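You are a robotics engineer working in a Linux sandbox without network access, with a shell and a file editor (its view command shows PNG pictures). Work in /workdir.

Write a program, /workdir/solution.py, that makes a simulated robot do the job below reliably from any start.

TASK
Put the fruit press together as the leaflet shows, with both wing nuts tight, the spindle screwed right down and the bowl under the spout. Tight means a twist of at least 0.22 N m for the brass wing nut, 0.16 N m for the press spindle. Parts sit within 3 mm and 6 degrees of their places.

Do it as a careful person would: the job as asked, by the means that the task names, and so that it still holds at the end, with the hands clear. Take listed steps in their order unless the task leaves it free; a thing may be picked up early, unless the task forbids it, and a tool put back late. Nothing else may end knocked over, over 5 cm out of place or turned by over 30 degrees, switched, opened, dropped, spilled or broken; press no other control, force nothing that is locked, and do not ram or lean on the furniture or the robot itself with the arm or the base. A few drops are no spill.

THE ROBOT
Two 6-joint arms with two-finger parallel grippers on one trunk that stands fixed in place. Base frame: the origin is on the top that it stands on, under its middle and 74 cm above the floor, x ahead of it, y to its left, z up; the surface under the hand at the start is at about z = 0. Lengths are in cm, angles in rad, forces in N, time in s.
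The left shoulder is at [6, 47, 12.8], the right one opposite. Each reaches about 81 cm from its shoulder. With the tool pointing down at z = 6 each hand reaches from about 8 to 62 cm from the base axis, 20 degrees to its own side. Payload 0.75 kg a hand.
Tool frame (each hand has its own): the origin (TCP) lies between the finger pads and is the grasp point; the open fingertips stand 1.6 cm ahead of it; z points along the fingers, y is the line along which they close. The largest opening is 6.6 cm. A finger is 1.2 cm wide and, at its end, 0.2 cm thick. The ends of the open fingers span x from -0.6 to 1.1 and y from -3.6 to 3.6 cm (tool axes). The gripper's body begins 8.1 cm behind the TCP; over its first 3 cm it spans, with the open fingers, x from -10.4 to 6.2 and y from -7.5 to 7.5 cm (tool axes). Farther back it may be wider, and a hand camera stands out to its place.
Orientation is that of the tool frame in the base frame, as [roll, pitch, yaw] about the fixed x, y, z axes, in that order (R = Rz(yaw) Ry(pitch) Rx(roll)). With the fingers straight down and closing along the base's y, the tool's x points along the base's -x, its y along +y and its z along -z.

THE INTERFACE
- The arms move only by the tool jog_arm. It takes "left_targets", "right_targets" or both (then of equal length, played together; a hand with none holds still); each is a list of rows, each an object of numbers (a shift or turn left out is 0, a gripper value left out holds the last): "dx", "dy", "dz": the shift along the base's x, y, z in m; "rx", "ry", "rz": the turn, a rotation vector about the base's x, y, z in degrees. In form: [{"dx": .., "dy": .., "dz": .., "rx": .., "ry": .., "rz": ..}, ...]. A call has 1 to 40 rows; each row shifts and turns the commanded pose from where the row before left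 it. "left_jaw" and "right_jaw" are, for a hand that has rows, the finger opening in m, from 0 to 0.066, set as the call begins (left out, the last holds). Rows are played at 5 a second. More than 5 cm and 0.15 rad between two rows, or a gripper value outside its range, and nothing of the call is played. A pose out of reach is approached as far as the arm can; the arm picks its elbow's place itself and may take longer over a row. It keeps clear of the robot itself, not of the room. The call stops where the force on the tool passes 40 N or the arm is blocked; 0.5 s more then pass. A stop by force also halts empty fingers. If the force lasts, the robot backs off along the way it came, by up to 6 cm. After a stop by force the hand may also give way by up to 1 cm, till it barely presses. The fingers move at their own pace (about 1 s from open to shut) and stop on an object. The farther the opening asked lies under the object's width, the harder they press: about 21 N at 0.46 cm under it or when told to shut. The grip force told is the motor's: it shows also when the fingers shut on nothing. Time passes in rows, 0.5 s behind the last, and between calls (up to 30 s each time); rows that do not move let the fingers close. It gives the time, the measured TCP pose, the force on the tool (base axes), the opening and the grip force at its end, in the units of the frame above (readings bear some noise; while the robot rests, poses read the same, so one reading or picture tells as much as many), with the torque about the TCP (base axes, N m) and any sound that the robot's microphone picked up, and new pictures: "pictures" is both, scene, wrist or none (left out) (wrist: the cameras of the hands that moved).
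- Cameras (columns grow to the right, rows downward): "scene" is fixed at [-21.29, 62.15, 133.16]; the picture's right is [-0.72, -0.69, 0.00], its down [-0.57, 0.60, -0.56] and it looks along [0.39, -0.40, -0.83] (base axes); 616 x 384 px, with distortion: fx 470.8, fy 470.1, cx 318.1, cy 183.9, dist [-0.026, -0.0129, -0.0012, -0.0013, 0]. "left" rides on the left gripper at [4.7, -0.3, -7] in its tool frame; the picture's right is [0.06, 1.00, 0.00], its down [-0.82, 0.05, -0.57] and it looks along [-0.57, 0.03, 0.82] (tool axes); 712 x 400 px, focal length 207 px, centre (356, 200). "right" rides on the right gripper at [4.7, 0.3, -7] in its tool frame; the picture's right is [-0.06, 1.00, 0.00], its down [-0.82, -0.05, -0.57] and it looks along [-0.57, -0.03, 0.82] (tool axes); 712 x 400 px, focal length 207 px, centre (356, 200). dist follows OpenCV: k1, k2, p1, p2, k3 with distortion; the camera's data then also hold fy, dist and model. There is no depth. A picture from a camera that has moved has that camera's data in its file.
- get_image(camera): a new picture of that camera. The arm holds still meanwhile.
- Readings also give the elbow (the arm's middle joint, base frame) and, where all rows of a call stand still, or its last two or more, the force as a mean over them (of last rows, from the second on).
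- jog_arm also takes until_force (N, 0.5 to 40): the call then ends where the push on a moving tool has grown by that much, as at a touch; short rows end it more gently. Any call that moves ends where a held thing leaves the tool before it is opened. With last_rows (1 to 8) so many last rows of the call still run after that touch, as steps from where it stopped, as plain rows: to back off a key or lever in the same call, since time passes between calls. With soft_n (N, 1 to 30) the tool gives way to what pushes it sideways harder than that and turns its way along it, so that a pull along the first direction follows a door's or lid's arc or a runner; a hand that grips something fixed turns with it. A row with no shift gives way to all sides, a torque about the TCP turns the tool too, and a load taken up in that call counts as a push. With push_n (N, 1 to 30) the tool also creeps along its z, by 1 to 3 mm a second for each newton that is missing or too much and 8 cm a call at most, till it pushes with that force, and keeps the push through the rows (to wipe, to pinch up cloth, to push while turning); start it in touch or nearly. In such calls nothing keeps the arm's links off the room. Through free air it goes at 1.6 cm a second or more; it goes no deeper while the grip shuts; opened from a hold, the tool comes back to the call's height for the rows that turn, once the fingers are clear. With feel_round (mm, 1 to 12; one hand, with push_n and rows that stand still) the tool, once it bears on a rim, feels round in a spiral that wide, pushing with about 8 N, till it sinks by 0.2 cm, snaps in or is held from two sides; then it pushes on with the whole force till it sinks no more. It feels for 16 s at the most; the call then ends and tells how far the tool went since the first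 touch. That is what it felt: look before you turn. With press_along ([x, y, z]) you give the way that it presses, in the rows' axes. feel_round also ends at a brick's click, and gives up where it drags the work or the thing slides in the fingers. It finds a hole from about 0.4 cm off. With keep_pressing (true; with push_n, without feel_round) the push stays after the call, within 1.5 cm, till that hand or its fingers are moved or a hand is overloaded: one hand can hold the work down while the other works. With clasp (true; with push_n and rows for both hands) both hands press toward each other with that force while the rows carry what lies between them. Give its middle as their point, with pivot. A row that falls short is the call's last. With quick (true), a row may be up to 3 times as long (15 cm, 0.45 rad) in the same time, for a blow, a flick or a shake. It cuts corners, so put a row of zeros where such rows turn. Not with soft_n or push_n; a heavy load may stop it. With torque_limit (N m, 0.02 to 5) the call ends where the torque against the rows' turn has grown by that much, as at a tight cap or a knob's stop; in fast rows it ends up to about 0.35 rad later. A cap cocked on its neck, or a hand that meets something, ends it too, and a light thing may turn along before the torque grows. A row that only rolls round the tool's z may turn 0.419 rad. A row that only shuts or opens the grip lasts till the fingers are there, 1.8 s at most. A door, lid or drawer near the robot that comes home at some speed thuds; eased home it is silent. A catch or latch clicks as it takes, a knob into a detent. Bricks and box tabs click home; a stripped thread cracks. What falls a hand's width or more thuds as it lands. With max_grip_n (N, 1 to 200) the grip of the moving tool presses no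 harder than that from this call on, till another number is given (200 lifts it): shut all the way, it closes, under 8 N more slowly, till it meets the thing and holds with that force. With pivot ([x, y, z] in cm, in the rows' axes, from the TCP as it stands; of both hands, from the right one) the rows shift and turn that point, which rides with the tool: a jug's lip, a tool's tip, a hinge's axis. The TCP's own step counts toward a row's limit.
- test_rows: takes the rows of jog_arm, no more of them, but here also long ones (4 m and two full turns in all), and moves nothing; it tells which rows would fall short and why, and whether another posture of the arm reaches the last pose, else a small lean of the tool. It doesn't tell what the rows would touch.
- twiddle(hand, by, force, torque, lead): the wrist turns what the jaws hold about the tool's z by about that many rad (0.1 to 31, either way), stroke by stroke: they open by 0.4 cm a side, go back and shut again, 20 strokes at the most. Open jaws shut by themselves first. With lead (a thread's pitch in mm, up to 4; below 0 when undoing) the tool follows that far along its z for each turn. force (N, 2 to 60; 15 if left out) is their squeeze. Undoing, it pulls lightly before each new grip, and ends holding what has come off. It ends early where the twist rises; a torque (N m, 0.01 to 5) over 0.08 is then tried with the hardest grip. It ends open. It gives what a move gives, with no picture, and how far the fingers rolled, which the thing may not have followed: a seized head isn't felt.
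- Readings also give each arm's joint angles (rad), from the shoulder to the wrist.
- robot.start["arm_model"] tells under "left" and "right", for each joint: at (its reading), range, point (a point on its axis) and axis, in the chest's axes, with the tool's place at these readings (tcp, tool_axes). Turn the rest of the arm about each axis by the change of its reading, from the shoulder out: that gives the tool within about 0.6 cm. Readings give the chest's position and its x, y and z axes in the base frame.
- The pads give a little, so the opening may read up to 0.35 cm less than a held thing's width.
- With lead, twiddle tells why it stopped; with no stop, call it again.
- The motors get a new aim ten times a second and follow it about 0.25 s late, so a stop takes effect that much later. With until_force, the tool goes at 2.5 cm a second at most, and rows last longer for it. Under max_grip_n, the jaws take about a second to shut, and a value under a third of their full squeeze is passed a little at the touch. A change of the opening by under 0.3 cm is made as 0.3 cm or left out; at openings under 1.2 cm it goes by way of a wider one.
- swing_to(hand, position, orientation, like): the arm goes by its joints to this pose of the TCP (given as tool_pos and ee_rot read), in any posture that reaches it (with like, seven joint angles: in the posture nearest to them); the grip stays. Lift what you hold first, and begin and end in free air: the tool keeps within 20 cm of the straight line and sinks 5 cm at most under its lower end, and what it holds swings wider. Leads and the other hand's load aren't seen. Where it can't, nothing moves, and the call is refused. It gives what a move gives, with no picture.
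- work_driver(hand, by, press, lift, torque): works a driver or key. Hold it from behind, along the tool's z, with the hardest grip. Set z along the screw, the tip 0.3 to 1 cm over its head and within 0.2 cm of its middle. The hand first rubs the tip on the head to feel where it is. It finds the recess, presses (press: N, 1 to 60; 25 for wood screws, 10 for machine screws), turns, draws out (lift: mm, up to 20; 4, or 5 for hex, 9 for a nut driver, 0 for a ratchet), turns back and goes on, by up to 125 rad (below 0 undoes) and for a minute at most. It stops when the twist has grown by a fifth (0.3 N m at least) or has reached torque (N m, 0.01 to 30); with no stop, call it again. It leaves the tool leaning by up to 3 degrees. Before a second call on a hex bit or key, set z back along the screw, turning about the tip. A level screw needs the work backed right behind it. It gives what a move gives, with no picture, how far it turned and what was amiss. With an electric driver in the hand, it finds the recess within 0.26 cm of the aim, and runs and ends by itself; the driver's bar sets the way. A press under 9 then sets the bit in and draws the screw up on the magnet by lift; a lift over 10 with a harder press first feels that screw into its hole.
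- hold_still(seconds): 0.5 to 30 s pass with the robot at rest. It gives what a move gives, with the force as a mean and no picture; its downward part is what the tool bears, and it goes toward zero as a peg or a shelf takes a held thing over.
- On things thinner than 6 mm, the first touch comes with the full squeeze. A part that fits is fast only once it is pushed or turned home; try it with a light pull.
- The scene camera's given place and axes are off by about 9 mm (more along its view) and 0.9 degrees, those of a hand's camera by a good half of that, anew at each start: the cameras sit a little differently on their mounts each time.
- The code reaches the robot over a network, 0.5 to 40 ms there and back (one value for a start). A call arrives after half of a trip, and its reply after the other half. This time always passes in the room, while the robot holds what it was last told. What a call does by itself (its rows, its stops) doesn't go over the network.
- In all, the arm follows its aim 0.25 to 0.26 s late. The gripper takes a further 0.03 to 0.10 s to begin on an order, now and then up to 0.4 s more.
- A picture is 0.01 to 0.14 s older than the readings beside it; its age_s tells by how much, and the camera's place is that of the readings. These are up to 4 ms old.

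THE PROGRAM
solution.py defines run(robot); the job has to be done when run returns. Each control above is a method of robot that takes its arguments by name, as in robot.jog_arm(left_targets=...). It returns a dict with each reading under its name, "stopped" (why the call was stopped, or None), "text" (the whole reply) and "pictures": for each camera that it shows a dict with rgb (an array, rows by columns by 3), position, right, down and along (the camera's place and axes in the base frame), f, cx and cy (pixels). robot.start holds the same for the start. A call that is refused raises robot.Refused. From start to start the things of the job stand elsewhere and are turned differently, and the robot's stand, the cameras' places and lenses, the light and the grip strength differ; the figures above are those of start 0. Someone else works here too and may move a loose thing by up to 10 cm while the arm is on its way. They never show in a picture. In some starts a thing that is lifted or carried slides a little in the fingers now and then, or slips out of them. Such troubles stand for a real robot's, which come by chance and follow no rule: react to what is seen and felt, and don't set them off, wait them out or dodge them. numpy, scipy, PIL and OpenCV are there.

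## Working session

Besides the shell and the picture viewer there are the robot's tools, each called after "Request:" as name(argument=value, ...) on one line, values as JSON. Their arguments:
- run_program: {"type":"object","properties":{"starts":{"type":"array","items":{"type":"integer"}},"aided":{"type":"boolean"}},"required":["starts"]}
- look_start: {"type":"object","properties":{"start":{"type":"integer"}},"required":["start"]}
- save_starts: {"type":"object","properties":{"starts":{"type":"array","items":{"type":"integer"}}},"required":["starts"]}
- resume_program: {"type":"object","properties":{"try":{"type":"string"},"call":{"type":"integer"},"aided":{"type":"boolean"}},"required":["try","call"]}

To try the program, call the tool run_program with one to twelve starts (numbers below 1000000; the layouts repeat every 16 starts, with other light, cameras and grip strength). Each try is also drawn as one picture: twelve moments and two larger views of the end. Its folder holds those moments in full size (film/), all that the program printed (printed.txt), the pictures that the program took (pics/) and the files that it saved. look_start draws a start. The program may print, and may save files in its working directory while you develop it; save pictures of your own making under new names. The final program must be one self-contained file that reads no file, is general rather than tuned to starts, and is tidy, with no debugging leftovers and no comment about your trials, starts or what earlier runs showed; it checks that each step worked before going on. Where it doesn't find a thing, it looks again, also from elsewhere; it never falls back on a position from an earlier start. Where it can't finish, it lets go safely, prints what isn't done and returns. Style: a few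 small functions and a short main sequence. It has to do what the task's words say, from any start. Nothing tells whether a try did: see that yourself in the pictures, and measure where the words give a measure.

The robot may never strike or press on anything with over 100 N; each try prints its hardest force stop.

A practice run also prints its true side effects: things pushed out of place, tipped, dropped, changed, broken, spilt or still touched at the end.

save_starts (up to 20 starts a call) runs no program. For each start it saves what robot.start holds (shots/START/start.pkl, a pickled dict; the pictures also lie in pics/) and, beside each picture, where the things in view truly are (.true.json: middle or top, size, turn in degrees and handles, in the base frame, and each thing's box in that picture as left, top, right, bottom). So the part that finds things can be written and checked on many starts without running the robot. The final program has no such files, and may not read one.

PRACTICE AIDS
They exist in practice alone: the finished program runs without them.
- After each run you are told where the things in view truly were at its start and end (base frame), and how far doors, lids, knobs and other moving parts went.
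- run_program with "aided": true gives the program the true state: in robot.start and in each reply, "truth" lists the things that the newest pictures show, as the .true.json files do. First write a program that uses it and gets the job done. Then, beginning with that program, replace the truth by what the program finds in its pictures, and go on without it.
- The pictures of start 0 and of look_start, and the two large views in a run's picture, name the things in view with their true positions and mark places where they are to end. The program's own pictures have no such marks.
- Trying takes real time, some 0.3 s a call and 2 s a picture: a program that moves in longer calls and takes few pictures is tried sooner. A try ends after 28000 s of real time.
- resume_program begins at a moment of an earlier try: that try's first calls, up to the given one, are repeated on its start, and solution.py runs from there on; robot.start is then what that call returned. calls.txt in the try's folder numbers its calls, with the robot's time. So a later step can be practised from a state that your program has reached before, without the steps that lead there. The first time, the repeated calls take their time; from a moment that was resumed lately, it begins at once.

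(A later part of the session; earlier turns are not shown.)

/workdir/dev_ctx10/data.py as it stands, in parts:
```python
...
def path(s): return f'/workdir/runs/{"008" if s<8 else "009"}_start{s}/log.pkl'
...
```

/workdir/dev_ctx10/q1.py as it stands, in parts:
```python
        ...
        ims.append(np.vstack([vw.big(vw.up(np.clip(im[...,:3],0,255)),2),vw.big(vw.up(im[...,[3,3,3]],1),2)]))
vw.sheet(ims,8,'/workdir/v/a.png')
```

```bash
cd /workdir; ls runs/048_start104/pics/*.png | tail -48 | xargs -n1 basename | tr '\n' ' '; echo; sed -n 440,482p runs/048_start104/calls.txt | tr '\n' ';'; cat dev/sight.py
```

```text
436_left.png 446_left.png 448_left.png 450_left.png 460_left.png 462_left.png 468_left.png 471_right.png 473_right.png 482_right.png 485_right.png 487_right.png 495_right.png 503_right.png 506_left.png 508_left.png 519_left.png 521_left.png 525_left.png 526_left.png 527_left.png 528_left.png 529_left.png 530_left.png 531_left.png 533_right.png 534_right.png 535_right.png 536_right.png 538_right.png 539_right.png 540_right.png 544_left.png 545_left.png 546_left.png 547_left.png 548_left.png 549_left.png 550_left.png 551_left.png 554_right.png 555_right.png 556_right.png 557_right.png 558_right.png 559_right.png 560_right.png 561_right.png 
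440 845.5 s jog_arm;441 846.6 s jog_arm;442 847.7 s jog_arm;443 848.8 s jog_arm;444 850.0 s jog_arm;445 852.1 s jog_arm;446 853.2 s jog_arm;447 853.9 s jog_arm;448 855.0 s jog_arm;449 856.1 s jog_arm;450 857.2 s jog_arm;451 859.1 s jog_arm;452 861.1 s jog_arm;453 862.8 s jog_arm;454 864.7 s jog_arm;455 865.4 s jog_arm;456 874.0 s jog_arm;457 877.2 s jog_arm;458 877.9 s jog_arm;459 880.5 s jog_arm;460 881.2 s jog_arm;461 882.4 s jog_arm;462 884.3 s jog_arm;463 885.4 s jog_arm;464 886.4 s jog_arm;465 887.3 s jog_arm;466 889.4 s jog_arm;467 890.5 s jog_arm;468 891.6 s jog_arm;469 893.9 s jog_arm;470 894.6 s jog_arm;471 897.0 s jog_arm;472 897.7 s jog_arm;473 902.7 s jog_arm;474 903.6 s jog_arm;475 904.6 s jog_arm;476 905.9 s jog_arm;477 908.2 s jog_arm;478 910.8 s jog_arm;479 913.6 s jog_arm;480 916.1 s jog_arm;481 918.9 s jog_arm;482 921.2 s jog_arm;import itertools
from arm import *
from scipy.optimize import least_squares, linprog
from scipy.spatial import Delaunay
from dbg import *  # dev

# ---------------------------------------------------------------- finding things


class Chart:
    """What views show of level planes over a window of the table, as seen from above."""

    def __init__(self, views, xs, ys, cell=0.3, known=(), level=0.0):
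        self.views, self.cell, self.layers = views, cell, {}
        self.masked = [view.without(known, level + 0.3) for view in views]
        self.xy = np.moveaxis(np.mgrid[xs[0]:xs[1]:cell, ys[0]:ys[1]:cell], 0, -1)

    def layer(self, z):
        """The mean and the highest chances of each stuff at height z, and how well it was seen."""
        if z not in self.layers:
            pts = np.dstack([self.xy, np.full(self.xy.shape[:2], z)]).reshape(-1, 3)
            (total, top), seen = np.zeros((2, len(pts), 9), np.float32), np.zeros(len(pts))
            for view in self.masked:
                uv, far = view.pixels(pts), np.linalg.norm(pts - view.T[:3, 3], axis=1)
                k = np.nonzero(view.shows(uv) & (far < 2.6 * (view.T[2, 3] - z)))[0]
                chance, weight = view.chance(uv[k]), (view.T[2, 3] - z) ** 2 * (6 / far[k]) ** 4
                total[k] += chance * weight[:, None]
                top[k], seen[k] = np.maximum(top[k], chance), seen[k] + weight
            mean = (total + 0.003) / (seen[:, None] + 0.01)
            self.layers[z] = [a.reshape(*self.xy.shape[:2], -1).astype(np.float32) for a in (mean, top, seen)]
        return self.layers[z]

    def stencil(self, shape, rest):
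        """The heights and stuffs of a thing's upper faces, and a margin round it."""
        n = int((np.linalg.norm(put(rest, shape.corners)[:, :2], axis=1).max() + 2) / self.cell)
        xy = np.mgrid[-n:n + 1, -n:n + 1].reshape(2, -1).T * self.cell
        eye, rays = np.array([0, 0, 800.0]), unit(np.c_[xy, np.full(len(xy), -800)])
        far, stuff = shape.cast(put(inv(rest), eye), rays @ rest[:3, :3])
        z, stuff = np.rint(800 + far * rays[:, 2] - 0.3).reshape(2 * n + 1, -1) + 0.3, stuff.reshape(2 * n + 1, -1)
        gap = cv2.distanceTransform((stuff == ANY).astype(np.uint8), cv2.DIST_L2, 3) * self.cell
        patches = [(h, s, (z == h) & (stuff == s)) for h, s in set(zip(z[stuff > 0], stuff[stuff > 0]))]
        return patches, (gap > 0.4) & (gap < 1.6)

    def search(self, shape, rest, yaws, count=3, around=(GREEN,), ground=0.0):
        """The likeliest poses of a thing that lies as in rest, with their scores."""
        patches, margin = self.stencil(shape, rest)
        shares = np.sqrt([p[2].sum() for p in patches])
        free = self.layer(ground)[1][..., around].max(-1)
        best, heading = np.zeros(free.shape), np.zeros(free.shape)
        for yaw in yaws:
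            M = cv2.getRotationMatrix2D((len(margin) // 2,) * 2, yaw, 1)

            def cover(image, patch):
                patch = cv2.warpAffine(patch.astype(np.float32), M, margin.shape)
                return cv2.filter2D(image, -1, patch / patch.sum(), borderType=cv2.BORDER_CONSTANT)

            own = sum(share * np.sqrt(abs(cover(self.layer(z)[0][..., stuff], patch)))
                      for share, (z, stuff, patch) in zip(shares / shares.sum(), patches))
            score = own ** 2 * (0.15 + 0.85 * cover(free, margin) ** 2)
            heading, best = np.where(score > best, yaw, heading), np.maximum(score, best)
        found = []
        for _ in range(count):
            i = np.unravel_index(best.argmax(), best.shape)
            found.append((best[i], at(*self.xy[i], 0, heading[i]) @ rest))
            best[np.linalg.norm(self.xy - self.xy[i], axis=2) < 3] = 0
        return found


def on_table(T, x):
    """T shifted over the table and turned about its upright."""
    return pose(T[:3, 3] + [x[0], x[1], 0], spin(2, x[2])[:3, :3] @ T[:3, :3])


def finger_terms(views, cals):
    terms = []
    for view in views:
        if not hasattr(view, 'bare'):
            view.bare, view.fingers = copy.copy(view), fingers(view.width)
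            view.bare.blind = np.zeros_like(view.blind)
        terms.append((view.bare, view.arm.mount @ nudge(cals[view.arm][6:12]), view.fingers, np.eye(4), ()))
    return terms


def fit_mount(arm, views):
    """Find how the camera sits on the gripper from the outlines of the fingers, starting from many guesses."""
    def attempt(shift, views, reaches):
        x, tally = adjust(lambda x: finger_terms(views, {arm: np.r_[np.zeros(6), x]}), shift, CAL_SIGMA[6:12], reaches)
        return x, tally[:, 1].sum() / tally[:, 0].sum() - 0.001 * ((x / CAL_SIGMA[6:12]) ** 2).sum()

    guesses = [np.r_[s, 0, 0, 0] * CAL_SIGMA[6:12] for s in itertools.product((-3, -1.5, 0, 1.5, 3), repeat=3)]
    x, _ = max((attempt(guess, views[:2], (12, 8, 5, 3)) for guess in guesses), key=lambda found: found[1])
    arm.cal[6:12] = attempt(x, views, (6, 4, 3))[0]
    for view in views:
        arm.mask(view)


def find_press(arms, views):
    """The rough pose of the press, and the arms' joint offsets that make all views agree on it."""
    marks = np.array([[0, 0, 7], [MAT, 0, BOARD], [-5, POST, BOARD], [-5, -POST, BOARD]])
    sights = []
    for view in views:
        chart = Chart([view], (5, 80), (-50, 50), 0.6)
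        score, T = chart.search(SHAPES['press'], np.eye(4), range(-60, 61, 5), 1, (GREEN, RED))[0]
        uv = view.pixels(put(T, marks))
        if view.shows(uv[:2]).all() and view.chance(uv[:2], [RED, WOOD]).min() > 0.3:
            sights.append((view, uv, T, score))
    if any(sum(s[0].arm is arm for s in sights) < 1 for arm in arms):
        return None
    start = np.median([[*T[:2, 3], np.radians(yaw_of(T))] for _, _, T, _ in sights], 0)

    def misses(x):
        out = [(x[3:] / np.tile(CAL_SIGMA[:6], 2))]
        for view, uv, _, score in sights:
            k = 3 + 6 * arms.index(view.arm)
            view.T = view.arm.camera(view.q, np.r_[x[k:k + 6], view.arm.cal[6:]])
            out.append((view.pixels(put(on_table(np.eye(4), x), marks)) - uv).ravel() / 6)
        return np.concatenate(out)

    x = least_squares(misses, np.r_[start, np.zeros(12)], loss='soft_l1', x_scale='jac').x
    for k, arm in enumerate(arms):
        arm.cal[:6] = x[3 + 6 * k:9 + 6 * k]
    return on_table(np.eye(4), x)


def calibrate(arms, views, things, reaches):
    """Fit the arms' errors and the places of things to all views at once."""
    n = len(CAL_SIGMA)
    pairs = [(view, k) for view in views for k, thing in enumerate(things)
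             if np.linalg.norm(thing.T[:3, 3] - view.T[:3, 3]) < 55]
    hands = [view for arm in arms for view in [v for v in views if v.arm is arm][:4]]

    def terms(x):
        cals = {arm: x[k * n:(k + 1) * n] for k, arm in enumerate(arms)}
        bodies = [(thing.shape, on_table(thing.T, d)) for thing, d in zip(things, x[2 * n:].reshape(-1, 3))]
        cameras = {view: view.arm.camera(view.q, cals[view.arm]) for view in views}
        return [(view, cameras[view], *bodies[k], [TABLE, *bodies[:k], *bodies[k + 1:]])
                for view, k in pairs] + finger_terms(hands, cals)

    x = np.concatenate([arm.cal for arm in arms] + [np.zeros(3 * len(things))])
    x, tally = adjust(terms, x, np.r_[CAL_SIGMA, CAL_SIGMA, np.tile([3, 3, 0.2], len(things))], reaches)
    for k, arm in enumerate(arms):
        arm.cal = x[k * n:(k + 1) * n]
    for view in views:
        view.arm.mask(view)
    for thing, d in zip(things, x[2 * n:].reshape(-1, 3)):
        thing.T = on_table(thing.T, d)
    return tally[:len(pairs), 1].sum() / tally[:len(pairs), 0].sum()


def fit(views, shape, T, sigma, others=(), pivot=None, reaches=(8, 5, 3, 3)):
    """A pose refined within sigma (along and about the axes of pivot), and the share of its edges that were seen."""
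    pivot = pose(put(T, shape.corners.mean(0))) if pivot is None else pivot
    cameras, rest = [view.T for view in views], inv(pivot) @ T

    def terms(x):
        moved = pivot @ nudge(x) @ rest
        return [(view, camera, shape, moved, [TABLE, *others]) for view, camera in zip(views, cameras)]

    x, tally = adjust(terms, np.zeros(6), sigma, reaches)
    return pivot @ nudge(x) @ rest, tally[:, 1].sum() / (tally[:, 0].sum() + 3)


def best_fit(views, shape, guesses, sigma, others, reaches=(8, 5, 3, 3)):
    return max((fit(views, shape, T, sigma, others, reaches=reaches) for T in guesses), key=lambda found: found[1])


def evidence(views, shape, T, others):
    """How much more (-1 to 1) the colours suit a thing at T than what would show there without it."""
    total, count = 0.0, 0.0
    for view in views:
        corners = np.clip(view.pixels(put(T, shape.corners)), 0, view.size)
        uv = np.stack(np.meshgrid(*np.linspace(corners.min(0), corners.max(0), 30).T), -1).reshape(-1, 2)
        uv = uv[view.shows(uv)]
        (near, own), (far, behind) = (view.cast(bodies, view.rays(uv)) for bodies in ([(shape, T)], [TABLE, *others]))
        k = (near < far) & (own != behind)
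        total += (view.chance(uv[k], own[k]) - view.chance(uv[k], behind[k])).sum()
        count += k.sum() + 0.1 * (near < far).sum()
    return total / (count + 20)


def believed(views, kind, T, support, others):
    """Whether edges and colours bear out a thing at T. Metal mirrors what is near, so clear edges will do for it."""
    return kind in METAL and support > 0.45 or support > 0.32 and evidence(views, SHAPES[kind], T, others) > 0.22


def nearest(views, p, count=4):
    seeing = [view for view in views if view.shows(view.pixels(p), 8)]
    return sorted(seeing, key=lambda view: np.linalg.norm(view.T[:3, 3] - p))[:count]


UPRIGHT, LYING = np.eye(4), at(-4, 0, 1.1) @ turn('y', 90) @ turn('z', 90)
RESTS = dict(  # how each thing may rest, the turn after which it looks the same, and the step of the search
    staves=[(UPRIGHT, 180, 5)], stave=[(UPRIGHT, 180, 10)],
    stand=[(UPRIGHT, 90, 10)], grid=[(UPRIGHT, 180, 10)], plate=[(UPRIGHT, 1, 1)],
    block=[(UPRIGHT, 90, 10)], hoop=[(UPRIGHT, 45, 5)], beam=[(UPRIGHT, 180, 3)], nut=[(UPRIGHT, 180, 15)],
    bowl=[(UPRIGHT, 1, 1)], spindle=[(LYING, 360, 10), (UPRIGHT, 180, 10)])
LEVELS = dict(press=(BOARD, BROWN), rack=(2.2, WOOD))
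ON_TABLE, ROLLED = (1, 1, 0.001, 0.0001, 0.0001, 0.2), (1, 1, 0.001, 0.03, 0.03, 0.2)
IN_SLOT, PROPPED = (0.1, 0.1, 0.03, 0.01, 0.01, 0.01), (0.6, 0.6, 0.6, 0.12, 0.12, 0.1)


def propped(thing, props):
    """The pose in which a thing, raised and leaned, would lie on the low props under it; None on even ground."""
    pts = put(thing.T, part_points(thing.shape))
    ground = np.zeros(len(pts))
    for corners in (put(prop.T, s['corners']) for prop in props for s in prop.shape.solids):
        if corners[:, 2].max() < 3.9:
            over = Delaunay(corners[:, :2]).find_simplex(pts[:, :2]) >= 0
            ground[over] = np.maximum(ground[over], corners[:, 2].max())
    if np.ptp(ground) < 0.3:
        return None
    plane = np.c_[np.ones(len(pts)), (pts - thing.middle)[:, :2]]
    z, a, b = linprog([1, 0, 0], -plane, pts[:, 2] - ground, bounds=[(None, None), (-0.4, 0.4), (-0.4, 0.4)]).x
    return pose(thing.middle) @ nudge(np.r_[0, 0, z, b, -a, 0]) @ pose(-thing.middle) @ thing.T


def find(kind, chart, known, falls=(), props=(), base=None):
    """The best sighting of a thing that isn't among the known ones, or None.

    It is sought on the table or on a base. It may also lie as in one of falls, or partly on one of props."""
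    best, merit = None, 0.07
    others = [thing.body for thing in known]
    level, stuff = LEVELS[base.kind] if base else (0.0, WOOD if kind == 'spindle' else GREEN)
    for rest, period, step in RESTS[kind] + [(rest, 360, min(10, RESTS[kind][0][2])) for rest in falls]:
        yaws = range(0, period, step)
        for score, T in chart.search(SHAPES[kind], at(z=level) @ rest, yaws, 6, (GREEN, stuff), level):
            guess = Thing(kind, T)
            under = [k for k in known if k.kind != 'stand' and k.covers(guess.middle)]
            if under != [base] * bool(base) or score < merit:
                continue
            views = nearest(chart.views, guess.middle)
            for T, play in ((T, ROLLED if kind == 'spindle' else ON_TABLE), (propped(guess, props), PROPPED)):
                T, support = (T, 0) if T is None else fit(views, guess.shape, T, play, others)
                if props and support > .3: note('  cand', kind, T[2, :3], score, support, evidence(views, guess.shape, T, others), Thing(kind, T).middle)  # dev
                if score * support ** 2 > merit and believed(views, kind, T, support, others):
                    best, merit = Thing(kind, T), score * support ** 2
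    return best


def table_extent(views):
    """The spans of the green table top in x and y."""
    chart = Chart(views, (-10, 95), (-95, 95), 0.6)
    green = cv2.erode((chart.layer(0.0)[1][..., GREEN] > 0.95).astype(np.uint8), np.ones((7, 7), np.uint8))
    xy = chart.xy[(green.sum(1) > 20)[:, None] & (green.sum(0) > 12)]
    return np.c_[xy.min(0) - 1.8, xy.max(0) + 1.8]


def find_leaflet(chart):
    """The pose of the leaflet's foot."""
    T = chart.search(SHAPES['sheet'], UPRIGHT, range(-30, 31, 2), 1)[0][1]
    views = nearest(chart.views, T[:3, 3], 5)
    fits = [fit(views, SHAPES['page'], T @ at(0, y), (1.5, 3, 0.001, 0.0001, 0.03, 0.06), pivot=T @ at(0, y),
                reaches=(20, 12, 6, 3)) for y in range(-12, 13, 4)]
    T = max(fits, key=lambda found: found[1])[0]
    return at(*T[:2, 3], 0, yaw_of(T))
```

View /workdir/runs/048_start114/film.png

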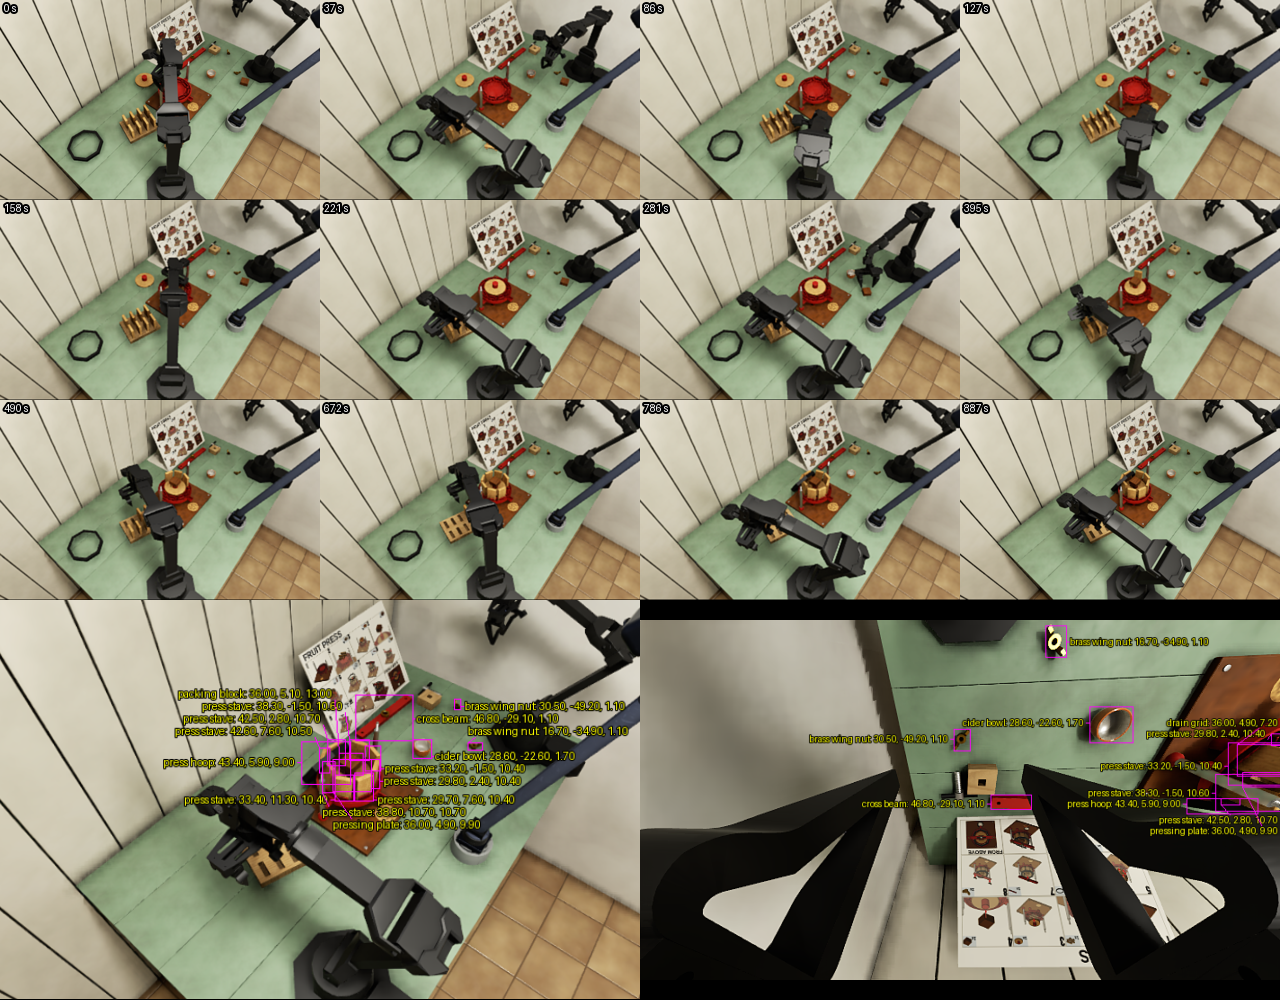

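```bash
cd /workdir; cat > dev/mont.py <<'E'
"""mont.py RUN OUT n1 n2 ... : a sheet of a run's pictures (cols by env C)"""
import sys,glob,os,cv2,numpy as np
run,out,*ns=sys.argv[1:]
ims=[]
for n in ns:
    for f in sorted(glob.glob(f'/workdir/runs/{run}/pics/{int(n):03d}_*.png')):
        im=cv2.imread(f); im=cv2.resize(im,(712,400)); cv2.putText(im,os.path.basename(f),(5,20),0,0.7,(0,255,255),2); ims.append(im)
C=int(os.environ.get('C',2))
while len(ims)%C: ims.append(np.zeros_like(ims[0]))
cv2.imwrite('/workdir/v/'+out+'.png',np.vstack([np.hstack(ims[i:i+C]) for i in range(0,len(ims),C)]))
E
for r in 113 114; do ls runs/048_start$r/pics/*.png | tail -48 | xargs -n1 basename | tr '\n' ' '; echo; done; python dev/mont.py 048_start104 a 506 508 519 521
```

```text
374_left.png 375_left.png 376_left.png 377_left.png 378_left.png 379_left.png 381_left.png 382_left.png 384_right.png 385_right.png 386_right.png 387_right.png 388_right.png 389_right.png 390_right.png 392_right.png 395_left.png 397_left.png 401_left.png 402_left.png 404_left.png 405_left.png 406_left.png 407_left.png 408_left.png 410_right.png 411_right.png 412_right.png 413_right.png 414_right.png 415_right.png 416_right.png 421_left.png 422_left.png 423_left.png 424_left.png 425_left.png 426_left.png 427_left.png 428_left.png 430_right.png 431_right.png 432_right.png 433_right.png 434_right.png 436_right.png 437_right.png 438_right.png 
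381_left.png 384_left.png 387_left.png 394_left.png 397_left.png 399_left.png 406_left.png 409_left.png 412_left.png 421_left.png 430_left.png 432_left.png 434_left.png 443_left.png 448_left.png 450_left.png 453_right.png 455_right.png 459_left.png 461_left.png 462_left.png 463_left.png 464_left.png 465_left.png 466_left.png 468_right.png 469_right.png 470_right.png 471_right.png 472_right.png 473_right.png 474_right.png 479_left.png 480_left.png 481_left.png 482_left.png 483_left.png 484_left.png 485_left.png 486_left.png 488_right.png 489_right.png 490_right.png 491_right.png 492_right.png 493_right.png 495_right.png 496_right.png 
```

View /workdir/v/a.png

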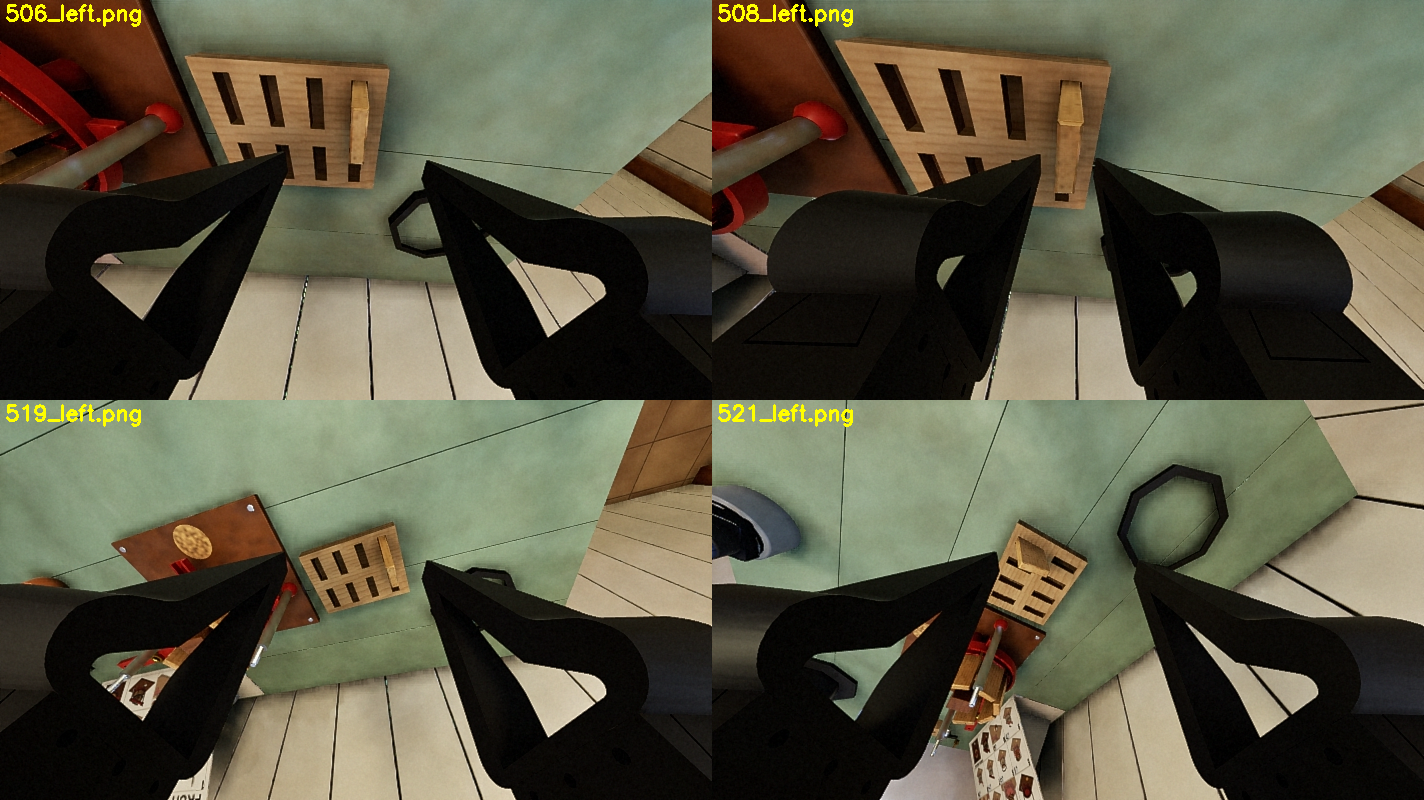

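```bash
cd /workdir; ls runs/048_start113/pics/*.png | tail -70 | head -24 | xargs -n1 basename | tr '\n' ' '; python dev/mont.py 048_start114 b 421 430 432 434 443 448 450 453; python dev/mont.py 048_start113 a 347 349 351 353 360 362 364 366 368 370 372
```

```text
316_left.png 318_left.png 327_left.png 329_left.png 331_left.png 343_left.png 348_left.png 350_left.png 354_left.png 356_left.png 357_left.png 358_left.png 359_left.png 360_left.png 361_left.png 363_right.png 364_right.png 365_right.png 366_right.png 367_right.png 368_right.png 370_right.png 374_left.png 375_left.png 
```

View /workdir/v/b.png

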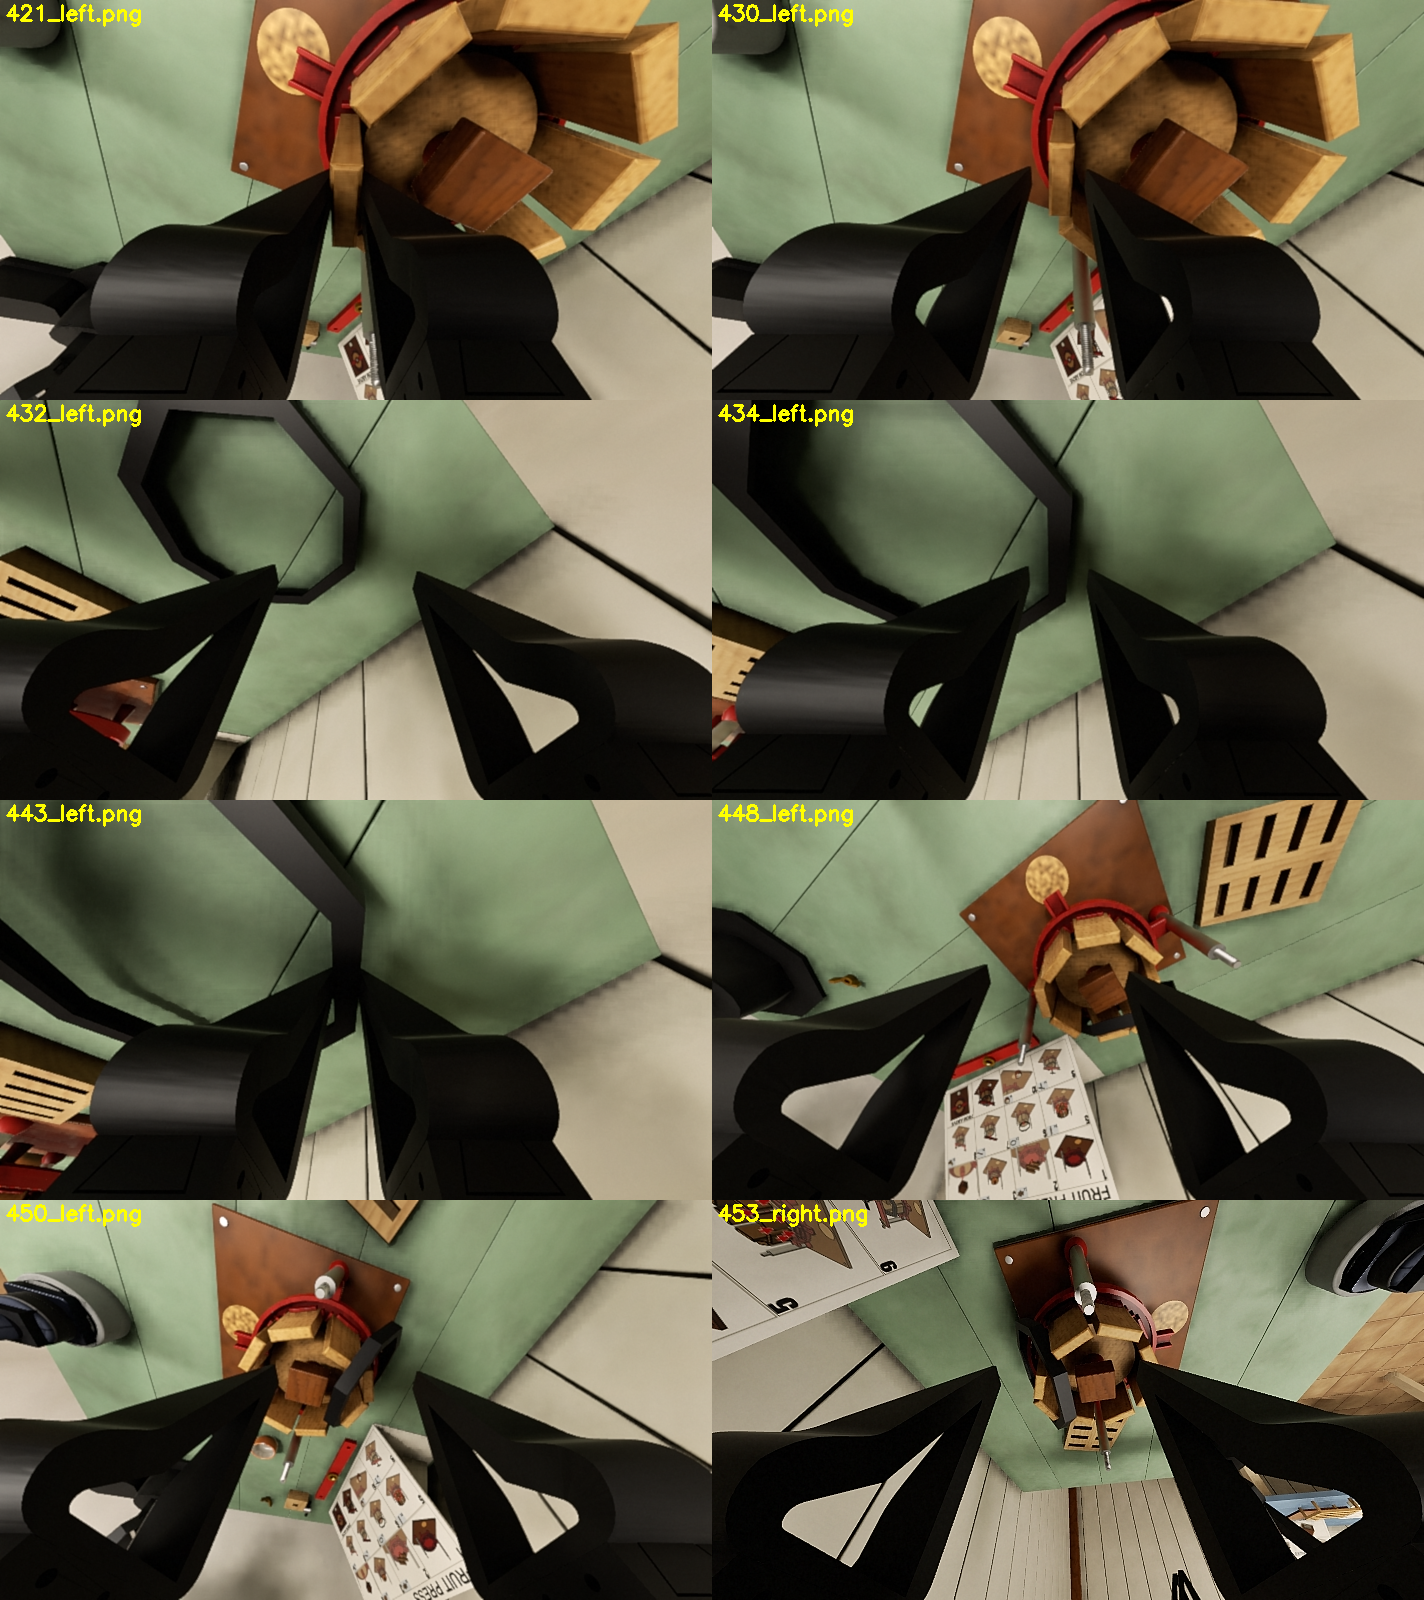

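```bash
cd /workdir; python dev/mont.py 048_start113 a 329 331 343 348 350 354 395 397
```

```text
(no output)
```

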